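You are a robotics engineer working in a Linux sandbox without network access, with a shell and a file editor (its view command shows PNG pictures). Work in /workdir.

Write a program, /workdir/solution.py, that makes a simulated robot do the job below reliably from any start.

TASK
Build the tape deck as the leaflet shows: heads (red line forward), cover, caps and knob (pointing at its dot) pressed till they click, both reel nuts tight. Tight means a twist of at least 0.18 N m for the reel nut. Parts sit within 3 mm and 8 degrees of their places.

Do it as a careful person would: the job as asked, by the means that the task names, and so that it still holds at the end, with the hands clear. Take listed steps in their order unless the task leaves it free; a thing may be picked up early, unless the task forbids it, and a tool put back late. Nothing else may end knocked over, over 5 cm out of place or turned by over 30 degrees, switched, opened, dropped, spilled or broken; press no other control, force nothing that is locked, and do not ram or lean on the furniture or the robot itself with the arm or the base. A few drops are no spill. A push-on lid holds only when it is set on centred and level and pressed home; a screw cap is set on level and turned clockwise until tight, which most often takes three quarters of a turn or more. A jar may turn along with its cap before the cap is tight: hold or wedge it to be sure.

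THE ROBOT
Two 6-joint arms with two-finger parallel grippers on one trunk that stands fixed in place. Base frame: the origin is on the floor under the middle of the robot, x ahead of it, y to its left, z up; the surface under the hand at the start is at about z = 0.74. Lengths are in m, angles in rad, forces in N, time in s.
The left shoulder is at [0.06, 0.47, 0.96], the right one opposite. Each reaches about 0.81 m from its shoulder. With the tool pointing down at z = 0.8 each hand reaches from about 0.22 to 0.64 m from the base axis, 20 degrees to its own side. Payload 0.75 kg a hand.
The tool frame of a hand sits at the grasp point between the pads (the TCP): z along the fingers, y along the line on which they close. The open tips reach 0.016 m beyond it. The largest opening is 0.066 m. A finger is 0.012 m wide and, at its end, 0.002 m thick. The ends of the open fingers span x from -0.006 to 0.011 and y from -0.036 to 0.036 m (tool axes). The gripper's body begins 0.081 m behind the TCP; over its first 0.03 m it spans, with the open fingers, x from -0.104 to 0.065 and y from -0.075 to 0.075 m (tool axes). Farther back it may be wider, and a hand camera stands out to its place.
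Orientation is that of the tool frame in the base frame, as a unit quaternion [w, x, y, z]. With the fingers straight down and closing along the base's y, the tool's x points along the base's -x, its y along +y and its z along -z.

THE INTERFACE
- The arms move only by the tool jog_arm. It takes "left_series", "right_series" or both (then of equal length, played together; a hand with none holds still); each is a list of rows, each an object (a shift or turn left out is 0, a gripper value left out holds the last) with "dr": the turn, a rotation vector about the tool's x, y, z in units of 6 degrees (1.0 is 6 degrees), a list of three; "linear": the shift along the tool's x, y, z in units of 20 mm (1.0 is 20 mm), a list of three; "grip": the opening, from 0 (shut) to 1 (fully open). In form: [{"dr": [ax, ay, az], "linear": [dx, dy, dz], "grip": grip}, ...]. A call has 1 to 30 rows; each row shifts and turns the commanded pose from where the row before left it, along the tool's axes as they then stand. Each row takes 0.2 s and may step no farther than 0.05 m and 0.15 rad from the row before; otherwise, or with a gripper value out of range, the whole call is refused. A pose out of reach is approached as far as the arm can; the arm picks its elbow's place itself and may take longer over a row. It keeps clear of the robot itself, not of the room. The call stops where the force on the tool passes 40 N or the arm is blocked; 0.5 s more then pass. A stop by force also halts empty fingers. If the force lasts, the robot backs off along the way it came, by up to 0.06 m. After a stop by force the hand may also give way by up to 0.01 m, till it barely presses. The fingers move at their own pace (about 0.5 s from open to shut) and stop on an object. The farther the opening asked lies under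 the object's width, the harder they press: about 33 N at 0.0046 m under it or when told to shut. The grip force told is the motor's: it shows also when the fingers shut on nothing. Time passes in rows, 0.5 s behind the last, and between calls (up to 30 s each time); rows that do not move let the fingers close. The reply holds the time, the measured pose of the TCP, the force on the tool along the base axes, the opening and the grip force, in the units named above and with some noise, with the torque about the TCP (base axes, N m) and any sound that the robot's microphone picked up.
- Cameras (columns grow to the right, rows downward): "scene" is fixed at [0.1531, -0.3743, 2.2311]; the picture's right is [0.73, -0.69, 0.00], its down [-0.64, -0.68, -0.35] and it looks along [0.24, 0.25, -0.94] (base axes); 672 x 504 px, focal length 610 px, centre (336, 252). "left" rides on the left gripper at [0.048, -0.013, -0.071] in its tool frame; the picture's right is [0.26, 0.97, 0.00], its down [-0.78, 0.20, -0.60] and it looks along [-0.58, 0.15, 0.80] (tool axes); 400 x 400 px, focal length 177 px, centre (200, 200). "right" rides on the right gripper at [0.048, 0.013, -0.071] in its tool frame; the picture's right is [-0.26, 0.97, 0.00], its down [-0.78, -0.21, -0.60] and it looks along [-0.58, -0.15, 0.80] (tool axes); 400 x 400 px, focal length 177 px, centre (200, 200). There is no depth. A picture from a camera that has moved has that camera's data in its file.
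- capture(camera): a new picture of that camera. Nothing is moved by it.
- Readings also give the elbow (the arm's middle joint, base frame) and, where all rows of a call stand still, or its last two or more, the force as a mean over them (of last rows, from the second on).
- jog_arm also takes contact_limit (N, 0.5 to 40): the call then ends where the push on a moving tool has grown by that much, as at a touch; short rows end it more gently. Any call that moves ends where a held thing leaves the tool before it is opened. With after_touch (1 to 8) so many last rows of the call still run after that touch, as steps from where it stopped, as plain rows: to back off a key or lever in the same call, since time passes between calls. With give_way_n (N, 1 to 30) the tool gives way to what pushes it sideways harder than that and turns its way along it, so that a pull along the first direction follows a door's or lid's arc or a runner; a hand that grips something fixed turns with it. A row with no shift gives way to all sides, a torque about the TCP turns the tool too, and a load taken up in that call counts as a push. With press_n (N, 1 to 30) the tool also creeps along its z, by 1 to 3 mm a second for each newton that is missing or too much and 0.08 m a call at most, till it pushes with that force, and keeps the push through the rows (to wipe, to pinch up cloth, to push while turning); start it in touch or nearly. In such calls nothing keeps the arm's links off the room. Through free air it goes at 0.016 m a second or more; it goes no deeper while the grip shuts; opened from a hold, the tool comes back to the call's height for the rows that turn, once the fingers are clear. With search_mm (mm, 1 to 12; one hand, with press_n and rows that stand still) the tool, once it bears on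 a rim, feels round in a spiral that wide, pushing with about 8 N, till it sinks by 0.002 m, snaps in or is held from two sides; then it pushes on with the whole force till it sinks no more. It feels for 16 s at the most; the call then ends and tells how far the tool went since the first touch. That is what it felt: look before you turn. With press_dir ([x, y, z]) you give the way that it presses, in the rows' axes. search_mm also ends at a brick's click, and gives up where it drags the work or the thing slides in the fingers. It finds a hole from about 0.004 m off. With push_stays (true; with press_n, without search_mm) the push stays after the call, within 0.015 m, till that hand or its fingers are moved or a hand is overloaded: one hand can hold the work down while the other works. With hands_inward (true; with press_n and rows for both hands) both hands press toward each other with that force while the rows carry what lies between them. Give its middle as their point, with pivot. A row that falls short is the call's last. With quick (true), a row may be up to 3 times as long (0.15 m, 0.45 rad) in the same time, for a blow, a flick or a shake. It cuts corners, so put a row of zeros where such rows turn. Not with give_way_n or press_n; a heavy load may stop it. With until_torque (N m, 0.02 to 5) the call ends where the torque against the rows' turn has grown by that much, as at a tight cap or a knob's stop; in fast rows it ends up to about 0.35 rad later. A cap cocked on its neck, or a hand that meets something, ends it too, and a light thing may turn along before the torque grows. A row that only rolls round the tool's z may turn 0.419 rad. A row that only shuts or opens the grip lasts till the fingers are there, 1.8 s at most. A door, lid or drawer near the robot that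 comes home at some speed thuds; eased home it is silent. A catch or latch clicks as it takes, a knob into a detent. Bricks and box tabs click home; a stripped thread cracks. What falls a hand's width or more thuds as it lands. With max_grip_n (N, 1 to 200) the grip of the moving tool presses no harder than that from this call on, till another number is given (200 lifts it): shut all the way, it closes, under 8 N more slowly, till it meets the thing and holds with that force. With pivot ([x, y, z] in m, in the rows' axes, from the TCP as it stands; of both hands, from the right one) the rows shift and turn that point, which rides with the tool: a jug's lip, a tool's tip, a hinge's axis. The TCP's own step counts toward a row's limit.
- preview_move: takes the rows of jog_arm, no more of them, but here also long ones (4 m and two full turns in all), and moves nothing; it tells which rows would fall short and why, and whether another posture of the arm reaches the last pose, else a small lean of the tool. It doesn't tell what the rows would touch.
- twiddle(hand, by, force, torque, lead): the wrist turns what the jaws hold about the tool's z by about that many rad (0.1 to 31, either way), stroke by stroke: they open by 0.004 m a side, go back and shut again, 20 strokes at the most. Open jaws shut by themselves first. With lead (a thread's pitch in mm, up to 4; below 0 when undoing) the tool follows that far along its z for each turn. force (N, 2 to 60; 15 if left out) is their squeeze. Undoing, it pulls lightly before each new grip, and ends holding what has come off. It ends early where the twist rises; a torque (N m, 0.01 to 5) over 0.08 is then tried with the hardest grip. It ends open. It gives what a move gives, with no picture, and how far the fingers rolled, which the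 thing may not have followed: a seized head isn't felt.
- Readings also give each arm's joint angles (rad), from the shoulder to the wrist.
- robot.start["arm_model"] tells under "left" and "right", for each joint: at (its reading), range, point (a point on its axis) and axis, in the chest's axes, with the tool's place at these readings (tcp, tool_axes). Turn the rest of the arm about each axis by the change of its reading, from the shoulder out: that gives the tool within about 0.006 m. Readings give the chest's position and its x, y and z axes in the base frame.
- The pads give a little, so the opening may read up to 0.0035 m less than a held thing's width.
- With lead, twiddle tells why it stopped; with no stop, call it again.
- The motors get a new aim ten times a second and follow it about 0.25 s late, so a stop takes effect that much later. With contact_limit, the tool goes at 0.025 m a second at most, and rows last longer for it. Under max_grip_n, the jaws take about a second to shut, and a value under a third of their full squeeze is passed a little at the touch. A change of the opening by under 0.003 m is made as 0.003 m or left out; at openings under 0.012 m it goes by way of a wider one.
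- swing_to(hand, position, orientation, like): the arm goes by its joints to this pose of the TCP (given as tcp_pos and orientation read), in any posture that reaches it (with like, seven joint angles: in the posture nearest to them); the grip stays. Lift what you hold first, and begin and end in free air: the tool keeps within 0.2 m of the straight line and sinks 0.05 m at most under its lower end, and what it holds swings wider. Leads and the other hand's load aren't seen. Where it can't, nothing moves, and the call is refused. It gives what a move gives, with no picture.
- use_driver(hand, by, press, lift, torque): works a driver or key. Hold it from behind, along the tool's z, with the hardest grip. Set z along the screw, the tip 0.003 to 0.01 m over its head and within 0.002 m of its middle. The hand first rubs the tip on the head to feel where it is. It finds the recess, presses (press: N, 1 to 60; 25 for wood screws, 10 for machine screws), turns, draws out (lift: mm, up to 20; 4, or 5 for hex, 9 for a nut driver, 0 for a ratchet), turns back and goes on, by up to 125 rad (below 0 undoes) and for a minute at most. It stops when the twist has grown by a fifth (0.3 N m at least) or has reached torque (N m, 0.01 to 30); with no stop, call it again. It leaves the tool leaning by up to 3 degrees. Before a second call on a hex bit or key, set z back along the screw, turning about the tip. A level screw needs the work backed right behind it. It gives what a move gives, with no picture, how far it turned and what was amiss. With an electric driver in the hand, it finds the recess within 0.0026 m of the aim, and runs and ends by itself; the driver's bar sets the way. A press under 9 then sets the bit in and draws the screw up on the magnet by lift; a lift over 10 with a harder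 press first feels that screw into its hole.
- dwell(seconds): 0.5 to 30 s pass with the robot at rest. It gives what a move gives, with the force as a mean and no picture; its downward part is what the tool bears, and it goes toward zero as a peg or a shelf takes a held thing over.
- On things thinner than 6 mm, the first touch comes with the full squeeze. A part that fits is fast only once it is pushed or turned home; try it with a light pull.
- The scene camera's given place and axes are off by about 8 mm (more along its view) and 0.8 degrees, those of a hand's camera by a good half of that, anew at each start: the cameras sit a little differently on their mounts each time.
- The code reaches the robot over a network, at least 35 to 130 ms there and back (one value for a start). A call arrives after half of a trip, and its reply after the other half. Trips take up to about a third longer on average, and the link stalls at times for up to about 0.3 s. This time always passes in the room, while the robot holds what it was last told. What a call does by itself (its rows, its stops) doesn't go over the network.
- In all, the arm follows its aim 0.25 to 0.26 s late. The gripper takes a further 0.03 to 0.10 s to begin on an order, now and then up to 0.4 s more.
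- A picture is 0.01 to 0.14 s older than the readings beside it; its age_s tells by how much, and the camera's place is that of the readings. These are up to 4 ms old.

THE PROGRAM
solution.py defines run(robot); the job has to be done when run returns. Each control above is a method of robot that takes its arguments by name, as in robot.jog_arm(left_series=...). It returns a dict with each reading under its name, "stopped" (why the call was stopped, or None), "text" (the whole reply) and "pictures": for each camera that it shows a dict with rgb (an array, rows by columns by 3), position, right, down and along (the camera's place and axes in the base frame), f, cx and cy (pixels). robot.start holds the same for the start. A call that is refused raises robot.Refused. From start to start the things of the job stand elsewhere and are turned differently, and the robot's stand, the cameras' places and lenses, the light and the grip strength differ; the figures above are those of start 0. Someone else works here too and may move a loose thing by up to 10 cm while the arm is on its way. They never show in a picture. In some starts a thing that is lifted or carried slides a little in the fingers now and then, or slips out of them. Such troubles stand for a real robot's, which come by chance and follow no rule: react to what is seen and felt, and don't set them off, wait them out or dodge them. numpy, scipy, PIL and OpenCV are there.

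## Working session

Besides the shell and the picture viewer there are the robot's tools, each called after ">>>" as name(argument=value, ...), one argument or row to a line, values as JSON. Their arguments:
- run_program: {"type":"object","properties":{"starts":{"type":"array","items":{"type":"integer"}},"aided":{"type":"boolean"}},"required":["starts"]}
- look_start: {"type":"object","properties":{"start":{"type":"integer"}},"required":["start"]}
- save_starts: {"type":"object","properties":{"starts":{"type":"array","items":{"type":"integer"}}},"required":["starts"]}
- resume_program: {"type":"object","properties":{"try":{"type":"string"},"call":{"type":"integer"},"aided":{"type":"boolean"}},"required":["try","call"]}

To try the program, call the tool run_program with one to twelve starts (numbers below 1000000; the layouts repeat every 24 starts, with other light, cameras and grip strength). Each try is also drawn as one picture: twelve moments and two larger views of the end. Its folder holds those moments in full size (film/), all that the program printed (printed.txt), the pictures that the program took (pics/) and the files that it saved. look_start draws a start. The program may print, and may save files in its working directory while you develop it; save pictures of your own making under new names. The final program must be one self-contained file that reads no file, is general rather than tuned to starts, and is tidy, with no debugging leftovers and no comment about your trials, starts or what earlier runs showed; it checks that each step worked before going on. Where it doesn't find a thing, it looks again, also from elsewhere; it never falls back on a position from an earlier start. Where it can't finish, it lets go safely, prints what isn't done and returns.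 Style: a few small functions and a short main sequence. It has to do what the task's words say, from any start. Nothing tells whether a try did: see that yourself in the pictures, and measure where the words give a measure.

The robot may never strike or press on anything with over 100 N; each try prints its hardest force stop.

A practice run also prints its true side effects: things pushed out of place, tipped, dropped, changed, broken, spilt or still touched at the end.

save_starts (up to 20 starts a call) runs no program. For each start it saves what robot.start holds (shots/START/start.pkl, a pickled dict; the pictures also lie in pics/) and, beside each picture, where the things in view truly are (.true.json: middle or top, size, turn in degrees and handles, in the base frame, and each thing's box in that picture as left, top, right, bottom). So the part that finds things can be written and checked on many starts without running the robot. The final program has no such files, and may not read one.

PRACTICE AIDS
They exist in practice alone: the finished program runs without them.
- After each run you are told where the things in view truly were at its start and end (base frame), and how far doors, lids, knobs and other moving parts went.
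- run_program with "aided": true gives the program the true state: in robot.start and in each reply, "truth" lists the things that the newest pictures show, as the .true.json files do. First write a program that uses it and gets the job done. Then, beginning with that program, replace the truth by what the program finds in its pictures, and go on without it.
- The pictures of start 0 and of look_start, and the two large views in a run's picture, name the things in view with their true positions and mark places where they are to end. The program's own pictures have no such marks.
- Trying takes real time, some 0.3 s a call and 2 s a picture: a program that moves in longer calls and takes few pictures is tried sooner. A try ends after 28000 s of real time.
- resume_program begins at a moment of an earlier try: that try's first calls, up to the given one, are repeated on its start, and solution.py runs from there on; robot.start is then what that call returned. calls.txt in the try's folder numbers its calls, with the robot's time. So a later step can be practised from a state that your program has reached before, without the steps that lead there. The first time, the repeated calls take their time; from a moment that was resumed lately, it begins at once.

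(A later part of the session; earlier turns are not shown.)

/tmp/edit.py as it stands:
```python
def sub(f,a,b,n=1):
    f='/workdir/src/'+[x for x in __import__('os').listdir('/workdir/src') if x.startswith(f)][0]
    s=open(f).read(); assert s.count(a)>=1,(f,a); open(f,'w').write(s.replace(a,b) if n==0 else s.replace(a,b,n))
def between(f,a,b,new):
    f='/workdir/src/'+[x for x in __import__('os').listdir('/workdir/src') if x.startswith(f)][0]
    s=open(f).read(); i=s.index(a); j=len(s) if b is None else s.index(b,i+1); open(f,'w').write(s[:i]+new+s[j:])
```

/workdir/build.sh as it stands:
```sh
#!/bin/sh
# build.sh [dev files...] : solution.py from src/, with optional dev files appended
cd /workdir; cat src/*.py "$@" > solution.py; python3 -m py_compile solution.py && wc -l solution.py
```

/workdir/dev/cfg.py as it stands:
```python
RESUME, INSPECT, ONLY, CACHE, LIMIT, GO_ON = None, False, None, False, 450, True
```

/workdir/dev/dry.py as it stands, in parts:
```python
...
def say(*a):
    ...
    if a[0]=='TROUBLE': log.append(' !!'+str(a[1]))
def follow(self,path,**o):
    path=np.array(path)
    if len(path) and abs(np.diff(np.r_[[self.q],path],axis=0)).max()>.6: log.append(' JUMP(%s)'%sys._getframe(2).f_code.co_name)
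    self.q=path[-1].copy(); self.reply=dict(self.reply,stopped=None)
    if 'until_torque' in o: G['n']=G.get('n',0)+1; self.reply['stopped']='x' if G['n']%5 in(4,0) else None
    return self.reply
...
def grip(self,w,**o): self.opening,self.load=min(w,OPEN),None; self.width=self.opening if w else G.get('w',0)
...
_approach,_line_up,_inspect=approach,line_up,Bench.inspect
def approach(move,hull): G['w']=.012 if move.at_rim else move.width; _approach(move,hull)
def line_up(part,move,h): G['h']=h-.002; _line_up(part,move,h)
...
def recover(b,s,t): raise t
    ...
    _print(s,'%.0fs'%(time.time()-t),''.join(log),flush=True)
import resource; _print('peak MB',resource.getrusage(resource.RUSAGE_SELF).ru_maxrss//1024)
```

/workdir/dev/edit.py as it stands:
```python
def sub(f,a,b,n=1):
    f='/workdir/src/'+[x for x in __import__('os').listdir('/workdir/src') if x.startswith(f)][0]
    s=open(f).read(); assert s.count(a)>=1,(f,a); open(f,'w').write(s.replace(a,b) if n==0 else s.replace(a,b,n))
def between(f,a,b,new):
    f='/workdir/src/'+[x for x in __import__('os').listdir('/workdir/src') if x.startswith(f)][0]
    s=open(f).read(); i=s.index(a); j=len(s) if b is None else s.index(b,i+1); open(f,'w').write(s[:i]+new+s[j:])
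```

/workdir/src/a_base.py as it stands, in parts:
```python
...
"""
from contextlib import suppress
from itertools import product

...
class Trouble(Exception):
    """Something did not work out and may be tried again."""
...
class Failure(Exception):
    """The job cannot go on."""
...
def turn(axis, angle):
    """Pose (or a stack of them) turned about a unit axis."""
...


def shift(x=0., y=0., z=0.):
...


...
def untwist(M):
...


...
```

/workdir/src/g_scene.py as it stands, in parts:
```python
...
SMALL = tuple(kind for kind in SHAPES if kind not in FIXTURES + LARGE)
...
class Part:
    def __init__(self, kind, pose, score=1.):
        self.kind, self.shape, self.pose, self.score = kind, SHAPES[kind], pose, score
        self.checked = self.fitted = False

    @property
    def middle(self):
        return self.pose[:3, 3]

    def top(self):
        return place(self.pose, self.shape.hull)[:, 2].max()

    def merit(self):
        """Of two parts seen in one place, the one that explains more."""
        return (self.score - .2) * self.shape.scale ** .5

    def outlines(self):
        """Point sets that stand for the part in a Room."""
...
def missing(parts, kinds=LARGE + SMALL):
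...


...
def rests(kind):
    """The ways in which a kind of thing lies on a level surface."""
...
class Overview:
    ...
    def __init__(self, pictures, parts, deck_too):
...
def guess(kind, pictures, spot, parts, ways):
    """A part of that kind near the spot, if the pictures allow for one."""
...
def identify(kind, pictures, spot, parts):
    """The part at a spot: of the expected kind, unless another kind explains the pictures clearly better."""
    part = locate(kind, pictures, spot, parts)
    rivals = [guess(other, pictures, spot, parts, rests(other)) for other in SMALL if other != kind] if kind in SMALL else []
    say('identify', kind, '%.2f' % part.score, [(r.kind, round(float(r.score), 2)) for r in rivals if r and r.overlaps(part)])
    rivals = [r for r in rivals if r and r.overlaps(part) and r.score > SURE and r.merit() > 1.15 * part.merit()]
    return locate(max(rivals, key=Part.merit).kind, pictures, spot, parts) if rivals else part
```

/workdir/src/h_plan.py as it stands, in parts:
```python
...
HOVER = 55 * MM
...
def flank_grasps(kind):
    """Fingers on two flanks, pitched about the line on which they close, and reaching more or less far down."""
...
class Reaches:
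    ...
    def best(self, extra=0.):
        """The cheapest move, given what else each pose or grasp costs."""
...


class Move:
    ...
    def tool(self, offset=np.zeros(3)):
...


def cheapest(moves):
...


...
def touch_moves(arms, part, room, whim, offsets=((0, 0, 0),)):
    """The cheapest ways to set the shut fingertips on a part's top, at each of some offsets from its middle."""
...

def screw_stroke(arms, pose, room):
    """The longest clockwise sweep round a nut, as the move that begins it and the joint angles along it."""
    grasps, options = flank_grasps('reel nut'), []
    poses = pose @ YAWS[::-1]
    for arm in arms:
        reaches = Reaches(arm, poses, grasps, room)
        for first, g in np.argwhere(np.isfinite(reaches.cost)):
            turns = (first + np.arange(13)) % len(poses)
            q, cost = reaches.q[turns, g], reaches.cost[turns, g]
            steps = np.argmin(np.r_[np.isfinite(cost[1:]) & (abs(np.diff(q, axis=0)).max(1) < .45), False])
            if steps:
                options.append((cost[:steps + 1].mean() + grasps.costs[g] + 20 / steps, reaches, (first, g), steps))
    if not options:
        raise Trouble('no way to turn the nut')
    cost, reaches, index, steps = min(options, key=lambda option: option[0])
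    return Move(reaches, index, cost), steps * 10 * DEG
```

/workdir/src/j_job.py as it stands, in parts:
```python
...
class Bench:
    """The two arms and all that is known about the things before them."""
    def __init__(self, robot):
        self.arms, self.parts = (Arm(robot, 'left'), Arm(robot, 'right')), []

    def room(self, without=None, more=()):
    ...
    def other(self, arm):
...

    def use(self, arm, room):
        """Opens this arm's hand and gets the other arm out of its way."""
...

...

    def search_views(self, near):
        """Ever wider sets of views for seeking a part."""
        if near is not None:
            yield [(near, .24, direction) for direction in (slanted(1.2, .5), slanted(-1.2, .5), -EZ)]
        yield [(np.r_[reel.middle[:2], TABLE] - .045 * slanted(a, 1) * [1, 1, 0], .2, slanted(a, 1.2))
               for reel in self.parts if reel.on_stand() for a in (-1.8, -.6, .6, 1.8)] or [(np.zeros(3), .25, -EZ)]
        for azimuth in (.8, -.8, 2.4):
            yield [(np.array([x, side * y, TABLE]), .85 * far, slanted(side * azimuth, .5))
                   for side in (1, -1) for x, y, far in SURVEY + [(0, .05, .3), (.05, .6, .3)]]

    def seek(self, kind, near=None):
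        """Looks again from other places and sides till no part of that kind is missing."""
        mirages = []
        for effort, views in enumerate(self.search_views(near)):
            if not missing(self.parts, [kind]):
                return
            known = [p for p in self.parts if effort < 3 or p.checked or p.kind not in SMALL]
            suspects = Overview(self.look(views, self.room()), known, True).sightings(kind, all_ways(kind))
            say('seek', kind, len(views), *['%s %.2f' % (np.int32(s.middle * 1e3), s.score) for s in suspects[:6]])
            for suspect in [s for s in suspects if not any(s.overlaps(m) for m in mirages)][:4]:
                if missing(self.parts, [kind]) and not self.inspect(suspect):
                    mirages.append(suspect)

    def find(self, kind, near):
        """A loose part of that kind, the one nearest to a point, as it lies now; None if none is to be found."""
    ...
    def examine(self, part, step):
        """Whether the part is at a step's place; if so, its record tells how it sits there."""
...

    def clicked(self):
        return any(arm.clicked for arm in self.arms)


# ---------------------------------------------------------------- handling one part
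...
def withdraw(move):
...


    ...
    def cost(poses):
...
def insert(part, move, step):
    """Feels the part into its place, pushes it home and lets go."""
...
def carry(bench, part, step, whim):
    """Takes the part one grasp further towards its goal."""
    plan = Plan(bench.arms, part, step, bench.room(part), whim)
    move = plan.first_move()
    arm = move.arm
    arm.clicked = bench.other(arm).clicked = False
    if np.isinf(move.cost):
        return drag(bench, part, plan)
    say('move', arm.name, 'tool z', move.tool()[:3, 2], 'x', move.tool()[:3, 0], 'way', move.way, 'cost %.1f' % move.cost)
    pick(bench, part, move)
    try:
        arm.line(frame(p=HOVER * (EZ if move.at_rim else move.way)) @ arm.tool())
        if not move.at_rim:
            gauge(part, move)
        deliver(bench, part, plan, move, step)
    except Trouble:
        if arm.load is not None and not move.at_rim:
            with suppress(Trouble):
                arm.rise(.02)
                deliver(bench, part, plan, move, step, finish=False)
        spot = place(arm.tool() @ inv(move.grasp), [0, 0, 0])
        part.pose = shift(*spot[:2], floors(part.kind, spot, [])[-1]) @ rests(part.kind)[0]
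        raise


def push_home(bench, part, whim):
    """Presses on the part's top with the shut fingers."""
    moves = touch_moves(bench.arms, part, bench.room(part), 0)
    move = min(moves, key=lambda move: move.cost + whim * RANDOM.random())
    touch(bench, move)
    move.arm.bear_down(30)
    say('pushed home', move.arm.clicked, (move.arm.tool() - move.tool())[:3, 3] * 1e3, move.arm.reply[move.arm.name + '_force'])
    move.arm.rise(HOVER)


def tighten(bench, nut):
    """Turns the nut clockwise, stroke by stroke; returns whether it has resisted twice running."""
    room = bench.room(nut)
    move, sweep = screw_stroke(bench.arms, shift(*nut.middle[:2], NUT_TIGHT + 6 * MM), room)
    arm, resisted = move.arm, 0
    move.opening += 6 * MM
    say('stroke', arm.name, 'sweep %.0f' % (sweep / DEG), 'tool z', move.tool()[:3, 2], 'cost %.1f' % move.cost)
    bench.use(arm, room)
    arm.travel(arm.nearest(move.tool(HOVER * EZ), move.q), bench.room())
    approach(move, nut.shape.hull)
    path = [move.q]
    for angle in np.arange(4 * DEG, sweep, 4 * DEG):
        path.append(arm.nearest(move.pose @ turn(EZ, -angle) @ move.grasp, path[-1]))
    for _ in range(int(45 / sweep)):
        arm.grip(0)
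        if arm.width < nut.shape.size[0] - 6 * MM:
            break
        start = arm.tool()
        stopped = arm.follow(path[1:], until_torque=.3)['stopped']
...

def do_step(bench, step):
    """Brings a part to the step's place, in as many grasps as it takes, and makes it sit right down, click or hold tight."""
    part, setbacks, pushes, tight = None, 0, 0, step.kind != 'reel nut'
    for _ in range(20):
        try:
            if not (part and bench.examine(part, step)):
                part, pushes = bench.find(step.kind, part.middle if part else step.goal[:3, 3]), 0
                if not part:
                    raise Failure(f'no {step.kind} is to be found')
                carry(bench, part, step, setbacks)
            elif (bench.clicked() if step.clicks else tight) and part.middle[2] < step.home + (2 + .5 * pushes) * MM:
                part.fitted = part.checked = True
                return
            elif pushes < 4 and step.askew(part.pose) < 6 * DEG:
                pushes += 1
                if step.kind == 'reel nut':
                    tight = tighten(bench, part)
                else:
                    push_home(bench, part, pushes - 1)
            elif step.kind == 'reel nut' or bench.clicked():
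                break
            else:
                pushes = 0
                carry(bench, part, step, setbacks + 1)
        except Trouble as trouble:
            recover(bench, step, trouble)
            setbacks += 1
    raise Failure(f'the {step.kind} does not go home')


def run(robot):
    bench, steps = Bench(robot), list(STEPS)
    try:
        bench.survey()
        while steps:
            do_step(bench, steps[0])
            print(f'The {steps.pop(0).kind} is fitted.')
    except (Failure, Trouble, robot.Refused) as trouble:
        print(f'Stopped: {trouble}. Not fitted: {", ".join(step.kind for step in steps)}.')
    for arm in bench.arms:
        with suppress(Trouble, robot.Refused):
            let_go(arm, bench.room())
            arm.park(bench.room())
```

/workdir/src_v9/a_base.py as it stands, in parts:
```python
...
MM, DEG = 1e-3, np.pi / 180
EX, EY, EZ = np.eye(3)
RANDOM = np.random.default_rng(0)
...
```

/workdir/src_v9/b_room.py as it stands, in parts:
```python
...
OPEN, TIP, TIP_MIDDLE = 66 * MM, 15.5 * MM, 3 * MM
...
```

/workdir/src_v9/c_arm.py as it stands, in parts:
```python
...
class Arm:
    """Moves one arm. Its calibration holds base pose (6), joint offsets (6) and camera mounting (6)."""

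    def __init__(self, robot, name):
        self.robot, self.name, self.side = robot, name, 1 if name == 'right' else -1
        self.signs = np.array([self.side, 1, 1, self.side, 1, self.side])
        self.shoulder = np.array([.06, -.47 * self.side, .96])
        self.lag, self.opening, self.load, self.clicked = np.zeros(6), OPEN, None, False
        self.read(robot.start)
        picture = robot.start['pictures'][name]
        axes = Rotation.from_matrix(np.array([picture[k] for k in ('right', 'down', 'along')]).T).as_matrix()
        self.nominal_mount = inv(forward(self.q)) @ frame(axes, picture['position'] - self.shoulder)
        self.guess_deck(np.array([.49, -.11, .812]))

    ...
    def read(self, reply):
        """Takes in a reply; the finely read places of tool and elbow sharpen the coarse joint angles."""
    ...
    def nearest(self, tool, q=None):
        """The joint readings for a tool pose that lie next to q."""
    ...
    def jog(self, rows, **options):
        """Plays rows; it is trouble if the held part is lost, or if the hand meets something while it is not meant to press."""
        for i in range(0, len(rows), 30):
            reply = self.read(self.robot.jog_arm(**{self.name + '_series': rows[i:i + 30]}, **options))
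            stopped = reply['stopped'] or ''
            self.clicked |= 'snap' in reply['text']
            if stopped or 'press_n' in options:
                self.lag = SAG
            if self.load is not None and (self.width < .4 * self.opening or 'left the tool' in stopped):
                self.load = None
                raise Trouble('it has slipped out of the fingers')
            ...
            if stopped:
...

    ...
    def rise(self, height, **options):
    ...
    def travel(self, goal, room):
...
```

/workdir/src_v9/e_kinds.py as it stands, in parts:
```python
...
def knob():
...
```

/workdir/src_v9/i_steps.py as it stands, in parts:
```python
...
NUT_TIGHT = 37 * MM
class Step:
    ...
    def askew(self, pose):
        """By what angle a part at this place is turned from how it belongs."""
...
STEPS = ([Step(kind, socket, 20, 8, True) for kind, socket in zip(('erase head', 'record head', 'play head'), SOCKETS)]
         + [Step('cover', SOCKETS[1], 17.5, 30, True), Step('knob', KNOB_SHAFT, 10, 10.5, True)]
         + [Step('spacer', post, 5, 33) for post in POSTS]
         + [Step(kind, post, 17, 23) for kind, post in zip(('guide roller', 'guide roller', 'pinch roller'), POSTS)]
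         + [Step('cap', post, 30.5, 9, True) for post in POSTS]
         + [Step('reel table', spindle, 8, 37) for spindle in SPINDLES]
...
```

```bash
cd /workdir && grep -oh "heard: [a-z ,]*" runs/02[56]_start*/jog.txt | sort | uniq -c; grep -H "heard: .*\(pop\|thud\|crack\)" runs/025_start*/jog.txt | sed -E 's/ +/ /g; s/q \[[^]]*\]//; s/T \[.*heard/heard/' | cut -c6-170; python3 - <<'EOF'
import sys; sys.path.insert(0,'dev')
from edit import sub, between
sub('a_', "from contextlib import suppress\n", "import re\nfrom contextlib import suppress\n")
sub('c_', "def __init__(self, robot, name):\n", 'def __init__(self, robot, name, heard):\n        """Both arms note in heard what snaps in or pops out."""\n')
sub('c_', "self.lag, self.opening, self.load, self.clicked = np.zeros(6), OPEN, None, False", "self.lag, self.opening, self.load, self.heard = np.zeros(6), OPEN, None, heard")
sub('c_', "self.clicked |= 'snap' in reply['text']", "self.heard += re.findall(r'\\b(snap|pop)\\b', reply['text'])")
sub('c_', "    def follow(self", '''    @property
    def clicked(self):
        return self.heard[-1:] == ['snap']

    def follow(self''')
sub('j_', "        self.arms, self.parts = (Arm(robot, 'left'), Arm(robot, 'right')), []\n", "        self.parts, self.mirages, self.heard = [], [], []\n        self.arms = Arm(robot, 'left', self.heard), Arm(robot, 'right', self.heard)\n")
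sub('j_', '''
    def clicked(self):
        return any(arm.clicked for arm in self.arms)
''', '')
sub('j_', "    arm.clicked = bench.other(arm).clicked = False\n", "    bench.heard.clear()\n")
sub('j_', "        mirages = []\n", "        mirages = list(self.mirages)\n")
sub('j_', "    def search_views(", '''    def forget(self, part):
        self.parts = [p for p in self.parts if p is not part]
        self.mirages.append(part)

    def search_views(''')
sub('g_', "    rivals = [guess(other, pictures, spot, parts, rests(other)) for other in SMALL if other != kind] if kind in SMALL else []\n",
 "    others = missing([p for p in parts if p.fitted], SMALL) if kind in SMALL else []\n    rivals = [guess(other, pictures, spot, parts, rests(other)) for other in others if other != kind]\n")
between('j_', "def tighten(", "    path = [move.q]", '''def take_hold(bench, part, move):
    """Brings the open fingers to either side of a part that is to be turned."""
    bench.use(move.arm, bench.room())
    move.arm.travel(move.arm.nearest(move.tool(HOVER * EZ), move.q), bench.room())
    approach(move, part.shape.hull)


def point_knob(bench, knob, step):
    """Turns the seated knob towards its dot."""
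    angle = np.clip(untwist(step.goal @ inv(knob.pose))[5], -.5, .5)
    poses = knob.pose @ turn(EZ, np.linspace(0, angle, 8))
    move = turning_move(bench.arms, poses, bench.room(knob))
    take_hold(bench, knob, move)
    move.arm.grip(0)
    move.arm.follow([move.arm.nearest(pose @ move.grasp) for pose in poses[1:]])
    say('pointed', angle / DEG)
    withdraw(move)


def tighten(bench, nut):
    """Turns the nut clockwise, stroke by stroke; returns whether it has resisted twice running."""
    move, sweep = screw_stroke(bench.arms, shift(*nut.middle[:2], NUT_TIGHT + 6 * MM), bench.room(nut))
    arm, resisted = move.arm, 0
    move.opening += 6 * MM
    say('stroke', arm.name, 'sweep %.0f' % (sweep / DEG), 'tool z', move.tool()[:3, 2], 'cost %.1f' % move.cost)
    take_hold(bench, nut, move)
''')
sub('h_', "def screw_stroke(", '''def turning_move(arms, poses, room):
    """The cheapest grasp on the knob that can follow it through all these poses."""
    grasps, moves = flank_grasps('knob'), []
    for reaches in (Reaches(arm, poses, grasps, room) for arm in arms):
        smooth = abs(np.diff(reaches.q, axis=0)).max((0, 2)) < .3
        first = (np.arange(len(poses)) == 0)[:, None]
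        moves.append(reaches.best(np.where(first & smooth, reaches.cost.max(0) + grasps.costs, np.inf)))
    if np.isinf(cheapest(moves).cost):
        raise Trouble('no way to turn the knob')
    return cheapest(moves)


def screw_stroke(''')
between('j_', "def do_step(", "def run(", '''def do_step(bench, step):
    """Brings a part to the step's place, in as many grasps as it takes, and makes it sit right down, click or hold tight."""
    part, setbacks, pushes, tight = None, [], 0, step.kind != 'reel nut'
    for _ in range(20):
        try:
            if not (part and bench.examine(part, step)):
                part, pushes = bench.find(step.kind, part.middle if part else step.goal[:3, 3]), 0
                if not part:
                    raise Failure(f'no {step.kind} is to be found within reach')
                carry(bench, part, step, len(setbacks))
            elif (bench.arms[0].clicked if step.clicks else tight) and part.middle[2] < step.home + (2 + .5 * pushes) * MM:
                if step.kind != 'knob' or step.askew(part.pose) < 4 * DEG:
                    part.fitted = part.checked = True
                    return
                point_knob(bench, part, step)
            elif pushes < 4 and step.askew(part.pose) < 6 * DEG:
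                pushes += 1
                if step.kind == 'reel nut':
                    tight = tighten(bench, part)
                else:
                    push_home(bench, part, pushes - 1)
            elif step.kind == 'reel nut' or bench.arms[0].clicked:
                break
            else:
                pushes = 0
                carry(bench, part, step, len(setbacks) + 1)
        except Trouble as trouble:
            recover(bench, step, trouble)
            setbacks.append(type(trouble))
            if setbacks[-3:] == [Unreachable] * 3:
                bench.forget(part)
                part = None
    raise Failure(f'the {step.kind} does not go home')


''')
sub('j_', "    moves = touch_moves(bench.arms, part, bench.room(part), 0)\n", "    moves = touch_moves(bench.arms, part, bench.room(part), whim)\n")
EOF
cat dev/dry.py
```

```text
      5 heard: pop
      1 heard: pop 
     28 heard: snap
     54 heard: snap 
"""Dry run: perfect vision and motion. dry.py [-v] starts..."""
exec(open('/workdir/dev/o.py').read())
import traceback
V='-v' in sys.argv; G={}; log=[]
def say(*a):
    if V: print(*a)
    if a[0]=='move': log.append(' %s%d%s[%.0f]'%(a[1][0],np.degrees(np.arccos(min(1,-a[3][2]))),'/' if a[7][2]<.99 else '',float(a[8].split()[1])))
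    if a[0]=='next': log.append('>%d%s'%(np.degrees(np.arccos(min(1,-a[6][2]))),'' if a[1] else '_'))
    if a[0]=='drag': log.append(' DRAG%s%d%s'%(a[1][0],np.degrees(np.arccos(min(1,-a[3][2]))),np.int32(a[9][:2])))
    if a[0]=='stroke': log.append(' %s%s'%(a[1][0],a[2][6:]))
    if a[0]=='TROUBLE': log.append(' !!'+str(a[1]))
def follow(self,path,**o):
    path=np.array(path)
    if len(path) and abs(np.diff(np.r_[[self.q],path],axis=0)).max()>.6: log.append(' JUMP(%s)'%sys._getframe(2).f_code.co_name)
    self.q=path[-1].copy(); self.reply=dict(self.reply,stopped=None)
    if 'until_torque' in o: G['n']=G.get('n',0)+1; self.reply['stopped']='x' if G['n']%5 in(4,0) else None
    return self.reply
Arm.follow=follow
def settle(self,goal,**k): self.q=self.nearest(goal); return True
Arm.settle=settle
def press(self,force,rows=2,**o): self.rise(-G.pop('h',0)*(force!=3)); self.clicked=True; self.reply['stopped']='x'
Arm.press=press
def grip(self,w,**o): self.opening,self.load=min(w,OPEN),None; self.width=self.opening if w else G.get('w',0)
Arm.grip=grip
class Pic:
    n=0
    def from_hand(s): return s
Arm.snap=lambda self:Pic()
def search(shape,pics,starts,*a,**k):
    M=starts[0].copy()
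    if len(starts)==12 and shape is SHAPES['reel nut']: M[2,3]=.037
    return M,1.
def agreement(*a): return [1.]
_approach,_line_up,_inspect=approach,line_up,Bench.inspect
def approach(move,hull): G['w']=.012 if move.at_rim else move.width; _approach(move,hull)
def line_up(part,move,h): G['h']=h-.002; _line_up(part,move,h)
_watch=watch
def watch(bench,reel,move): _watch(bench,reel,move); return place(move.arm.tool()@inv(move.grasp),-6*MM*EZ)
def recover(b,s,t): raise t
def inspect(self,s): G['s']=s; return _inspect(self,s)
Bench.inspect=inspect
def identify(kind,*a): return Part(kind,G['s'].pose,1.)
_print=print
def print(*a):
    if V or 'view is left' in str(a[0]): _print(*a)
for s in [int(a) for a in sys.argv[1:] if a[0]!='-']:
    b=bench_of(s); log.clear(); t=time.time()
    for step in STEPS:
        log.append(' | '+step.kind[:4])
        if not any(p.kind==step.kind and not p.fitted for p in b.parts): log.append(' MISSING'); continue
        try: do_step(b,step)
        except (Trouble,Failure) as e:
            log.append(' !!FAIL '+str(e))
            if V: traceback.print_exc()
            p=min([p for p in b.parts if p.kind==step.kind and not p.fitted],key=lambda p:norm(p.middle-step.goal[:3,3])); log.append(' at %s'%np.int32(p.middle*1e3)); p.pose=step.goal; p.fitted=True
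            for a in b.arms: a.grip(OPEN); a.q=np.r_[0,-.75,1.9,0,1,0]
    _print(s,'%.0fs'%(time.time()-t),''.join(log),flush=True)
import resource; _print('peak MB',resource.getrusage(resource.RUSAGE_SELF).ru_maxrss//1024)
```

```bash
cd /workdir && export OMP_NUM_THREADS=1 OPENBLAS_NUM_THREADS=1 && python3 - <<'EOF'
s=open('dev/dry.py').read()
s=s.replace("def press(self,force,rows=2,**o): self.rise(-G.pop('h',0)*(force!=3)); self.clicked=True; self.reply['stopped']='x'\nArm.press=press",
"""def press(self,force,rows=2,way=None,**o): _rise(self,-G.pop('h',0)*(force!=3)); self.heard.append('snap'); self.reply['stopped']='x'
Arm.press=press; Arm.ease_off=lambda *a:None; _rise=Arm.rise
Arm.rise=lambda self,h,**o: None if h==6*MM else _rise(self,h,**o)
def orient(kind,pose,pics): return pose
Bench.follow_deck=lambda s:False""")
s=s.replace("def line_up(part,move,h): G['h']=h-.002; _line_up(part,move,h)","def line_up(part,move,h,*a): G['h']=h-.002; _line_up(part,move,h,*a)")
s=s.replace("np.int32(a[9][:2])))","(np.int32(a[7][:2]).tolist(),np.int32(a[9][:2]).tolist())))")
open('dev/dry.py','w').write(s)
EOF
(timeout 560 python3 dev/dry.py 51 64 65 62 59 68 > /tmp/d1.txt 2>&1 &) ; timeout 560 python3 dev/dry.py 71 55 63 66 52 56 > /tmp/d2.txt 2>&1; sleep 5; cat /tmp/d1.txt /tmp/d2.txt | cut -c1-900
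```

```text
Traceback (most recent call last):
  File "/workdir/dev/dry.py", line 54, in <module>
    try: do_step(b,step)
         ~~~~~~~^^^^^^^^
  File "/workdir/src/j_job.py", line 509, in do_step
    carry(bench, part, step, len(setbacks))
    ~~~~~^^^^^^^^^^^^^^^^^^^^^^^^^^^^^^^^^^
  File "/workdir/src/j_job.py", line 414, in carry
    return drag(bench, part, plan)
  File "/workdir/src/j_job.py", line 392, in drag
    touch(bench, move)
    ~~~~~^^^^^^^^^^^^^
  File "/workdir/src/j_job.py", line 384, in touch
    arm.settle(clear, 1.5 * MM)
    ~~~~~~~~~~^^^^^^^^^^^^^^^^^
TypeError: settle() takes 2 positional arguments but 3 were given
Traceback (most recent call last):
  File "/workdir/dev/dry.py", line 54, in <module>
    try: do_step(b,step)
         ~~~~~~~^^^^^^^^
  File "/workdir/src/j_job.py", line 509, in do_step
    carry(bench, part, step, len(setbacks))
    ~~~~~^^^^^^^^^^^^^^^^^^^^^^^^^^^^^^^^^^
  File "/workdir/src/j_job.py", line 414, in carry
    return drag(bench, part, plan)
  File "/workdir/src/j_job.py", line 392, in drag
    touch(bench, move)
    ~~~~~^^^^^^^^^^^^^
  File "/workdir/src/j_job.py", line 384, in touch
    arm.settle(clear, 1.5 * MM)
    ~~~~~~~~~~^^^^^^^^^^^^^^^^^
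TypeError: settle() takes 2 positional arguments but 3 were given
```

```bash
cd /workdir && export OMP_NUM_THREADS=1 OPENBLAS_NUM_THREADS=1 && sed -i 's/def settle(self,goal,\*\*k)/def settle(self,goal,*a,**k)/' dev/dry.py
(timeout 560 python3 dev/dry.py 51 64 65 62 59 68 > /tmp/d1.txt 2>&1 &) ; timeout 560 python3 dev/dry.py 71 55 63 66 52 56 > /tmp/d2.txt 2>&1; sleep 20; cat /tmp/d1.txt /tmp/d2.txt | cut -c1-900
```

```text
51 15s  | eras l30/[6]>59_ r9[0]>9 | reco l40[7]>49_ r59[2]>29 | play l39[2]>50 | cove l20[1]>19 | knob l0[0]>0 | spac l0[0]>0 | spac l0[3]>0_ r0[0]>0 | spac l45[3]>44 | guid DRAGr7([-4, 4], [0, -120]) r15[1]>15 | guid r7[0]>7 | pinc r7[0]>7 | cap r15[1]>15 | cap r0[0]>0 | cap r0[1]>0 | reel l30[1]>29 | reel r7[0]>7 | full l65/[2]>87 | empt r5[0]>4 | reel r22[0]>22 r110 | reel r7[0]>7 r120
Traceback (most recent call last):
  File "/workdir/dev/dry.py", line 50, in <module>
    b=bench_of(s); log.clear(); t=time.time()
  File "<string>", line 87, in bench_of
IndexError: list index out of range
71 26s  | eras l0[8]>0_ r50[3]>40 | reco l40[5]>50_ r9[0]>9 | play l50[4]>50 | cove l40[3]>40 | knob l7[5]>7_ r37[2]>52 | spac l15[1]>15 | spac r0[0]>0 | spac l0[3]>0_ r0[0]>0 | guid DRAGr22([5, 0], [-21, 21]) r22[4]>22 | guid r0[1]>37 | pinc r7[0]>7 | cap r30[2]>29 | cap r0[0]>0 | cap r0[0]>0 | reel l45[2]>44 | reel r15[0]>15 | full l61/[2]>87 | empt r15[0]>15 | reel r45[2]>44 r60 | reel r15[0]>15 r120
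55 20s  | eras l30/[10]>30_ r39[3]>50 | reco l10[5]>10_ l49[2]>40 | play l40[7]>49_ r40[3]>49 | cove l19[2]>19 | knob l0[0]>0 | spac l0[0]>0 | spac l15[6]>15_ r0[0]>0 | spac l37[2]>37 | guid r30[1]>29 | guid r7[0]>7 | pinc r7[0]>7 | cap r29[2]>29 | cap r0[0]>0 | cap r0[0]>0 | reel l22[1]>22 | reel r15[0]>15 | full l57/[2]>87 | empt r10[0]>9 | reel r37[1]>37 l110 | reel r14[0]>15 r120
63 41s  | eras l10[5]>9_ r59[2]>29 | reco l10[5]>10_ r49[2]>40 | play l20[7]>20_ r40[2]>49 | cove l20[0]>19 | knob l19[8]>22_ l30[5]>59_ l0[0]>0 | spac l0[0]>0 | spac l0[3]>0_ r0[0]>0 | spac l37[2]>37 | guid r30[1]>29 | guid r7[0]>7 | pinc r7[0]>7 | cap r30[2]>29 | cap r0[0]>0 | cap r0[0]>0 | reel l37[2]>37 | reel r7[0]>7 | full l65/[2]>87 | empt r5[0]>4 | reel r37[1]>37 l110 | reel r7[0]>7 r120
66 26s  | eras DRAGr37([3, 3], [0, -30]) r21[10]>49_ r30[5]>59_ r9[0]>9 | reco l10[5]>9_ r59[2]>29 | play l29[8]>29_ r40[2]>49 | cove l20[1]>19 | knob l0[0]>0 | spac l0[0]>0 | spac l0[3]>0_ r0[0]>0 | spac MISSING | guid !!FAIL there is no way to get at it at [288  64 -56] | guid r7[0]>7 | pinc r7[0]>7 | cap r2[1]>15 | cap r0[0]>0 | cap r0[0]>0 | reel l22[1]>22 | reel r7[0]>7 | full l65/[2]>87 | empt r5[0]>4 | reel r11[5]>29_ r45[2]>44 r110 | reel r7[0]>7 r120
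52 18s  | eras l19[6]>20_ r39[2]>50 | reco l39[5]>49_ r9[0]>9 | play l10[8]>9_ r40[2]>49 | cove l40[1]>40 | knob l0[0]>0 | spac r0[0]>0 | spac r0[0]>0 | spac l0[3]>0_ r0[0]>0 | guid r7[2]>7 | guid r7[0]>7 | pinc r7[0]>7 | cap r7[1]>7 | cap r0[0]>0 | cap r0[0]>0 | reel l37[2]>37 | reel r7[0]>7 | full l65/[2]>87 | empt r5[0]>4 | reel r7[0]>7 r120 | reel r7[0]>7 r120
56 19s  | eras r19[1]>19 | reco l40[5]>49_ r9[0]>9 | play l10[5]>10_ r40[2]>49 | cove l40[2]>40 | knob l7[0]>7 | spac l15[1]>15 | spac l0[3]>0_ r0[0]>0 | spac l0[3]>0_ r0[0]>0 | guid r7[0]>7 | guid r15[3]>15 | pinc r7[0]>7 | cap r15[1]>15 | cap r0[0]>0 | cap r0[1]>0 | reel l45[2]>44 | reel r7[0]>7 | full l65/[2]>87 | empt r5[0]>4 | reel r22[0]>22 r120 | reel r7[0]>7 r120
peak MB 191
```

```bash
cd /workdir && cat > dev/exp9.py <<'EOF'
ONLY = {73: [18, 19], 79: [4, 18], 93: [18, 19], 84: [18, 19], 75: [5, 8], 88: [5, 8], 92: [3]}
CACHE, LIMIT = True, 300
_pecks, _thread = PECKS, thread_on
def thread_on(nut, move, step):
    global PECKS
    a = RANDOM.random() * 7
    PECKS = np.r_[np.outer([4.5, 3.5, 2.5], [np.cos(a), np.sin(a), 0]) * MM, _pecks] if step is STEPS[18] else _pecks
    _thread(nut, move, step)
def tighten(bench, nut):
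    raise Failure('skip')
_do = do_step
def do_step(bench, step):
    if step.kind == 'knob':
        good = step.goal, step.poses
        step.goal = step.goal @ turn(EZ, .2); step.poses = step.goal[None]
        _do(bench, step); step.goal, step.poses = good
        knob = [p for p in bench.parts if p.kind == 'knob'][0]
        point_knob(bench, knob, step); bench.examine(knob, step); return
    try: _do(bench, step)
    except Failure as e:
        if str(e) != 'skip': raise
        for p in bench.parts:
            if p.kind == step.kind and norm(p.middle - step.goal[:3, 3]) < .01: p.fitted = True
EOF
./build.sh dev/hooks.py dev/cfg.py dev/exp8.py dev/exp9.py
```

```text
2142 solution.py
```

>>> run_program(
  starts=[73,79,93,84,75,88,92],
)

```text
start 73: the program ran to its end; ended at 1390 s after 979 calls; force stops 1, the hardest at 40 N; side effects: none; picture: runs/030_start73/film.png
truly, at the start (base frame, m): reel table middle [0.514, 0.316, 0.748], turned 149.0 degrees; full reel middle [0.651, 0.084, 0.782], turned -100.0 degrees; reel table middle [0.63, -0.673, 0.748], turned 99.0 degrees; empty reel middle [0.633, -0.529, 0.782], turned -44.0 degrees; roller spacer middle [0.548, 0.148, 0.745], turned 111.0 degrees; guide roller middle [0.322, -0.56, 0.747], turned -18.0 degrees; roller spacer middle [0.326, 0.082, 0.745], turned -132.0 degrees; guide roller middle [0.32, -0.363, 0.747], turned -38.0 degrees; pinch roller middle [0.566, -0.414, 0.747], turned -79.0 degrees; reel nut middle [0.395, -0.633, 0.755], turned -119.0 degrees; reel nut middle [0.501, -0.657, 0.754], turned 176.0 degrees; roller cap middle [0.413, -0.432, 0.758], turned 32.0 degrees; roller cap middle [0.348, -0.43, 0.746], turned -135.0 degrees; roller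 cap middle [0.369, -0.511, 0.746], turned 91.0 degrees; erase head middle [0.495, 0.052, 0.758], turned -90.0 degrees; record head middle [0.644, 0.196, 0.75], turned 37.0 degrees
truly, at the end (base frame, m): reel table middle [0.514, 0.316, 0.748], turned 149.0 degrees; full reel middle [0.651, 0.084, 0.782], turned -100.0 degrees; reel table middle [0.63, -0.673, 0.748], turned 99.0 degrees; empty reel middle [0.633, -0.529, 0.782], turned -44.0 degrees; roller spacer middle [0.548, 0.148, 0.745], turned 111.0 degrees; guide roller middle [0.322, -0.56, 0.747], turned -18.0 degrees; roller spacer middle [0.326, 0.082, 0.745], turned -132.0 degrees; guide roller middle [0.32, -0.363, 0.747], turned -38.0 degrees; pinch roller middle [0.566, -0.414, 0.747], turned -79.0 degrees; reel nut middle [0.395, -0.633, 0.755], turned -119.0 degrees; reel nut middle [0.582, -0.28, 0.859], turned 6.0 degrees; roller cap middle [0.413, -0.432, 0.758], turned 32.0 degrees; roller cap middle [0.348, -0.43, 0.746], turned -135.0 degrees; roller cap middle [0.369, -0.511, 0.746], turned 91.0 degrees; erase head middle [0.495, 0.052, 0.758], turned -90.0 degrees; record head middle [0.644, 0.196, 0.75], turned 37.0 degrees
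FAILED 18 dev time limit

start 79: the program ran to its end; ended at 831 s after 477 calls; force stops 0; side effects: none; picture: runs/030_start79/film.png
truly, at the start (base frame, m): reel table middle [0.521, 0.375, 0.748], turned 163.0 degrees; full reel middle [0.551, 0.236, 0.782], turned -112.0 degrees; reel table middle [0.657, -0.482, 0.748], turned -163.0 degrees; empty reel middle [0.559, -0.35, 0.782], turned -92.0 degrees; roller spacer middle [0.278, -0.028, 0.745], turned 59.0 degrees; guide roller middle [0.311, -0.407, 0.747], turned -58.0 degrees; roller spacer middle [0.304, 0.313, 0.745], turned 141.0 degrees; guide roller middle [0.306, -0.24, 0.747], turned 63.0 degrees; roller spacer middle [0.643, 0.187, 0.745], turned -86.0 degrees; pinch roller middle [0.507, -0.46, 0.747], turned -141.0 degrees; reel nut middle [0.386, -0.497, 0.749], turned -55.0 degrees; reel nut middle [0.428, -0.442, 0.761], turned -93.0 degrees; roller cap middle [0.35, -0.265, 0.758], turned 168.0 degrees; roller cap middle [0.266, -0.301, 0.746], turned -1.0 degrees; roller cap middle [0.401, -0.381, 0.758], turned 149.0 degrees; erase head middle [0.483, 0.236, 0.75], turned -99.0 degrees
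truly, at the end (base frame, m): reel table middle [0.521, 0.375, 0.748], turned 163.0 degrees; full reel middle [0.551, 0.236, 0.782], turned -112.0 degrees; reel table middle [0.657, -0.482, 0.748], turned -163.0 degrees; empty reel middle [0.559, -0.35, 0.782], turned -92.0 degrees; roller spacer middle [0.278, -0.028, 0.745], turned 59.0 degrees; guide roller middle [0.311, -0.407, 0.747], turned -58.0 degrees; roller spacer middle [0.304, 0.313, 0.745], turned 141.0 degrees; guide roller middle [0.306, -0.24, 0.747], turned 63.0 degrees; roller spacer middle [0.643, 0.187, 0.745], turned -86.0 degrees; pinch roller middle [0.507, -0.46, 0.747], turned -141.0 degrees; reel nut middle [0.386, -0.497, 0.749], turned -55.0 degrees; reel nut middle [0.533, 0.03, 0.859], turned -6.0 degrees; roller cap middle [0.35, -0.265, 0.758], turned 168.0 degrees; roller cap middle [0.266, -0.301, 0.746], turned -1.0 degrees; roller cap middle [0.401, -0.381, 0.758], turned 149.0 degrees; erase head middle [0.483, 0.236, 0.75], turned -99.0 degrees
FAILED 18 dev time limit

start 93: the program ran to its end; ended at 316 s after 205 calls; force stops 0; side effects: none; picture: runs/030_start93/film.png
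truly, at the start (base frame, m): reel table middle [0.62, 0.36, 0.748], turned 134.0 degrees; full reel middle [0.616, 0.18, 0.782], turned -84.0 degrees; reel table middle [0.65, -0.593, 0.748], turned 24.0 degrees; empty reel middle [0.682, -0.398, 0.782], turned -40.0 degrees; roller spacer middle [0.56, 0.288, 0.745], turned -21.0 degrees; guide roller middle [0.658, -0.53, 0.747], turned 87.0 degrees; roller spacer middle [0.352, 0.215, 0.745], turned -160.0 degrees; guide roller middle [0.536, -0.498, 0.747], turned -135.0 degrees; roller spacer middle [0.359, 0.358, 0.745], turned -140.0 degrees; pinch roller middle [0.431, -0.517, 0.759], turned -7.0 degrees; reel nut middle [0.422, -0.571, 0.749], turned -17.0 degrees; reel nut middle [0.477, -0.496, 0.761], turned -92.0 degrees; roller cap middle [0.355, -0.368, 0.746], turned 63.0 degrees; roller cap middle [0.419, -0.343, 0.758], turned -109.0 degrees; roller cap middle [0.349, -0.312, 0.746], turned -25.0 degrees; erase head middle [0.526, 0.105, 0.75], turned 91.0 degrees
truly, at the end (base frame, m): reel table middle [0.62, 0.36, 0.748], turned 134.0 degrees; full reel middle [0.616, 0.18, 0.782], turned -84.0 degrees; reel table middle [0.65, -0.593, 0.748], turned 24.0 degrees; empty reel middle [0.682, -0.398, 0.782], turned -40.0 degrees; roller spacer middle [0.56, 0.288, 0.745], turned -21.0 degrees; guide roller middle [0.658, -0.53, 0.747], turned 87.0 degrees; roller spacer middle [0.352, 0.215, 0.745], turned -160.0 degrees; guide roller middle [0.536, -0.498, 0.747], turned -135.0 degrees; roller spacer middle [0.359, 0.358, 0.745], turned -140.0 degrees; pinch roller middle [0.431, -0.517, 0.759], turned -7.0 degrees; reel nut middle [0.583, -0.18, 0.859], turned -149.0 degrees; reel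 nut middle [0.583, -0.02, 0.859], turned 99.0 degrees; roller cap middle [0.355, -0.368, 0.746], turned 63.0 degrees; roller cap middle [0.349, -0.312, 0.746], turned -25.0 degrees; erase head middle [0.526, 0.105, 0.75], turned 91.0 degrees; record head middle [0.478, 0.266, 0.758], turned -88.0 degrees

start 84: the program ran to its end; ended at 917 s after 570 calls; force stops 1, the hardest at 40 N; side effects: none; picture: runs/030_start84/film.png
truly, at the start (base frame, m): reel table middle [0.735, 0.396, 0.748], turned 1.0 degrees; full reel middle [0.61, 0.234, 0.782], turned -101.0 degrees; reel table middle [0.672, -0.427, 0.748], turned 83.0 degrees; empty reel middle [0.633, -0.329, 0.782], turned -78.0 degrees; roller spacer middle [0.391, 0.384, 0.745], turned 40.0 degrees; roller spacer middle [0.536, 0.334, 0.745], turned -13.0 degrees; guide roller middle [0.383, -0.251, 0.747], turned -163.0 degrees; roller spacer middle [0.604, 0.387, 0.745], turned -125.0 degrees; pinch roller middle [0.375, -0.378, 0.753], turned 140.0 degrees; reel nut middle [0.419, -0.496, 0.749], turned 147.0 degrees; reel nut middle [0.524, -0.413, 0.749], turned 107.0 degrees; roller cap middle [0.343, -0.178, 0.746], turned -179.0 degrees; roller cap middle [0.322, -0.335, 0.746], turned 76.0 degrees; roller cap middle [0.435, -0.381, 0.758], turned 167.0 degrees; erase head middle [0.463, 0.216, 0.758], turned -73.0 degrees; record head middle [0.427, 0.331, 0.758], turned -73.0 degrees
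truly, at the end (base frame, m): reel table middle [0.735, 0.396, 0.748], turned 1.0 degrees; full reel middle [0.61, 0.234, 0.782], turned -101.0 degrees; reel table middle [0.672, -0.427, 0.748], turned 83.0 degrees; empty reel middle [0.633, -0.329, 0.782], turned -78.0 degrees; roller spacer middle [0.391, 0.384, 0.745], turned 40.0 degrees; guide roller middle [0.538, -0.362, 0.747], turned 156.0 degrees; roller spacer middle [0.536, 0.334, 0.745], turned -13.0 degrees; guide roller middle [0.383, -0.251, 0.747], turned -163.0 degrees; roller spacer middle [0.604, 0.387, 0.745], turned -125.0 degrees; pinch roller middle [0.375, -0.378, 0.753], turned 141.0 degrees; reel nut middle [0.583, -0.13, 0.859], turned -131.0 degrees; reel nut middle [0.583, 0.03, 0.859], turned -93.0 degrees; roller cap middle [0.343, -0.178, 0.746], turned -179.0 degrees; roller cap middle [0.322, -0.335, 0.746], turned 76.0 degrees; roller cap middle [0.434, -0.381, 0.758], turned 167.0 degrees; erase head middle [0.463, 0.216, 0.758], turned -73.0 degrees

start 75: the program ran to its end; ended at 397 s after 198 calls; force stops 0; side effects: none; picture: runs/030_start75/film.png
truly, at the start (base frame, m): reel table middle [0.673, 0.21, 0.748], turned 75.0 degrees; full reel middle [0.515, 0.185, 0.782], turned -115.0 degrees; reel table middle [0.617, -0.497, 0.748], turned 166.0 degrees; empty reel middle [0.501, -0.393, 0.782], turned -50.0 degrees; roller spacer middle [0.249, -0.044, 0.745], turned 59.0 degrees; guide roller middle [0.598, -0.195, 0.747], turned -178.0 degrees; roller spacer middle [0.577, 0.33, 0.745], turned 148.0 degrees; guide roller middle [0.265, -0.489, 0.747], turned -5.0 degrees; roller spacer middle [0.267, 0.21, 0.745], turned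 -16.0 degrees; pinch roller middle [0.411, -0.324, 0.759], turned -116.0 degrees; reel nut middle [0.233, -0.438, 0.749], turned -175.0 degrees; reel nut middle [0.345, -0.559, 0.749], turned -151.0 degrees; roller cap middle [0.246, -0.295, 0.746], turned 178.0 degrees; roller cap middle [0.306, -0.368, 0.758], turned -115.0 degrees; roller cap middle [0.234, -0.373, 0.746], turned 1.0 degrees; erase head middle [0.439, 0.191, 0.75], turned 33.0 degrees
truly, at the end (base frame, m): reel table middle [0.673, 0.21, 0.748], turned 75.0 degrees; full reel middle [0.515, 0.185, 0.782], turned -115.0 degrees; reel table middle [0.617, -0.497, 0.748], turned 166.0 degrees; empty reel middle [0.501, -0.393, 0.782], turned -50.0 degrees; roller spacer middle [0.386, 0.037, 0.82], turned 63.0 degrees; guide roller middle [0.615, -0.213, 0.747], turned -178.0 degrees; roller spacer middle [0.577, 0.33, 0.745], turned 148.0 degrees; guide roller middle [0.265, -0.489, 0.747], turned -5.0 degrees; roller spacer middle [0.267, 0.21, 0.745], turned -16.0 degrees; pinch roller middle [0.411, -0.324, 0.759], turned -116.0 degrees; reel nut middle [0.233, -0.438, 0.749], turned -175.0 degrees; reel nut middle [0.345, -0.559, 0.749], turned -151.0 degrees; roller cap middle [0.246, -0.295, 0.746], turned 178.0 degrees; roller cap middle [0.306, -0.368, 0.758], turned -115.0 degrees; roller cap middle [0.234, -0.373, 0.746], turned 1.0 degrees; erase head middle [0.439, 0.191, 0.75], turned 33.0 degrees
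FAILED 8 dev time limit

start 88: the program ran to its end; ended at 232 s after 111 calls; force stops 0; side effects: none; picture: runs/030_start88/film.png
truly, at the start (base frame, m): reel table middle [0.631, 0.295, 0.748], turned -91.0 degrees; full reel middle [0.564, 0.186, 0.782], turned -102.0 degrees; reel table middle [0.715, -0.494, 0.748], turned -112.0 degrees; empty reel middle [0.544, -0.457, 0.782], turned -83.0 degrees; roller spacer middle [0.711, 0.212, 0.745], turned -9.0 degrees; guide roller middle [0.648, -0.207, 0.747], turned -26.0 degrees; roller spacer middle [0.422, 0.198, 0.757], turned 145.0 degrees; guide roller middle [0.33, -0.402, 0.753], turned 22.0 degrees; roller spacer middle [0.266, 0.18, 0.745], turned 175.0 degrees; pinch roller middle [0.509, -0.639, 0.747], turned 112.0 degrees; reel nut middle [0.396, -0.599, 0.754], turned -10.0 degrees; reel nut middle [0.498, -0.537, 0.749], turned -77.0 degrees; roller cap middle [0.303, -0.362, 0.746], turned 4.0 degrees; roller cap middle [0.278, -0.486, 0.746], turned 116.0 degrees; roller cap middle [0.319, -0.466, 0.746], turned 4.0 degrees; erase head middle [0.619, 0.086, 0.75], turned 80.0 degrees
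truly, at the end (base frame, m): reel table middle [0.631, 0.295, 0.748], turned -91.0 degrees; full reel middle [0.564, 0.186, 0.782], turned -102.0 degrees; reel table middle [0.715, -0.494, 0.748], turned -112.0 degrees; empty reel middle [0.544, -0.457, 0.782], turned -83.0 degrees; roller spacer middle [0.711, 0.212, 0.745], turned -9.0 degrees; guide roller middle [0.435, -0.012, 0.832], turned 7.0 degrees; roller spacer middle [0.435, -0.012, 0.82], turned 155.0 degrees; guide roller middle [0.33, -0.402, 0.753], turned 22.0 degrees; roller spacer middle [0.266, 0.18, 0.745], turned 175.0 degrees; pinch roller middle [0.509, -0.639, 0.747], turned 112.0 degrees; reel nut middle [0.396, -0.599, 0.754], turned -10.0 degrees; reel nut middle [0.498, -0.537, 0.749], turned -77.0 degrees; roller cap middle [0.303, -0.362, 0.746], turned 4.0 degrees; roller cap middle [0.278, -0.486, 0.746], turned 116.0 degrees; roller cap middle [0.319, -0.466, 0.746], turned 4.0 degrees; erase head middle [0.619, 0.086, 0.75], turned 80.0 degrees

start 92: the program ran to its end; ended at 142 s after 75 calls; force stops 0; side effects: none; picture: runs/030_start92/film.png
truly, at the start (base frame, m): reel table middle [0.531, 0.272, 0.748], turned -78.0 degrees; full reel middle [0.682, 0.094, 0.782], turned -108.0 degrees; reel table middle [0.65, -0.669, 0.748], turned -169.0 degrees; empty reel middle [0.615, -0.487, 0.782], turned -70.0 degrees; roller spacer middle [0.368, 0.099, 0.745], turned 157.0 degrees; guide roller middle [0.659, -0.412, 0.747], turned 28.0 degrees; roller spacer middle [0.552, 0.332, 0.745], turned -42.0 degrees; guide roller middle [0.576, -0.694, 0.747], turned 154.0 degrees; roller spacer middle [0.608, 0.302, 0.745], turned 6.0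 degrees; pinch roller middle [0.486, -0.664, 0.747], turned 121.0 degrees; reel nut middle [0.38, -0.605, 0.761], turned -116.0 degrees; reel nut middle [0.543, -0.589, 0.749], turned 179.0 degrees; roller cap middle [0.441, -0.434, 0.758], turned 154.0 degrees; roller cap middle [0.4, -0.474, 0.758], turned -89.0 degrees; roller cap middle [0.374, -0.539, 0.758], turned -136.0 degrees; erase head middle [0.482, 0.046, 0.758], turned -88.0 degrees
truly, at the end (base frame, m): reel table middle [0.531, 0.272, 0.748], turned -78.0 degrees; full reel middle [0.682, 0.094, 0.782], turned -108.0 degrees; reel table middle [0.65, -0.669, 0.748], turned -169.0 degrees; empty reel middle [0.615, -0.487, 0.782], turned -70.0 degrees; roller spacer middle [0.368, 0.099, 0.745], turned 157.0 degrees; guide roller middle [0.659, -0.412, 0.747], turned 28.0 degrees; roller spacer middle [0.552, 0.332, 0.745], turned -42.0 degrees; guide roller middle [0.576, -0.694, 0.747], turned 154.0 degrees; roller spacer middle [0.608, 0.302, 0.745], turned 6.0 degrees; pinch roller middle [0.486, -0.664, 0.747], turned 121.0 degrees; reel nut middle [0.38, -0.605, 0.761], turned -116.0 degrees; reel nut middle [0.543, -0.589, 0.749], turned 179.0 degrees; roller cap middle [0.441, -0.434, 0.758], turned 154.0 degrees; roller cap middle [0.4, -0.474, 0.758], turned -89.0 degrees; roller cap middle [0.374, -0.539, 0.758], turned -136.0 degrees; erase head middle [0.482, 0.046, 0.758], turned -88.0 degrees
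```

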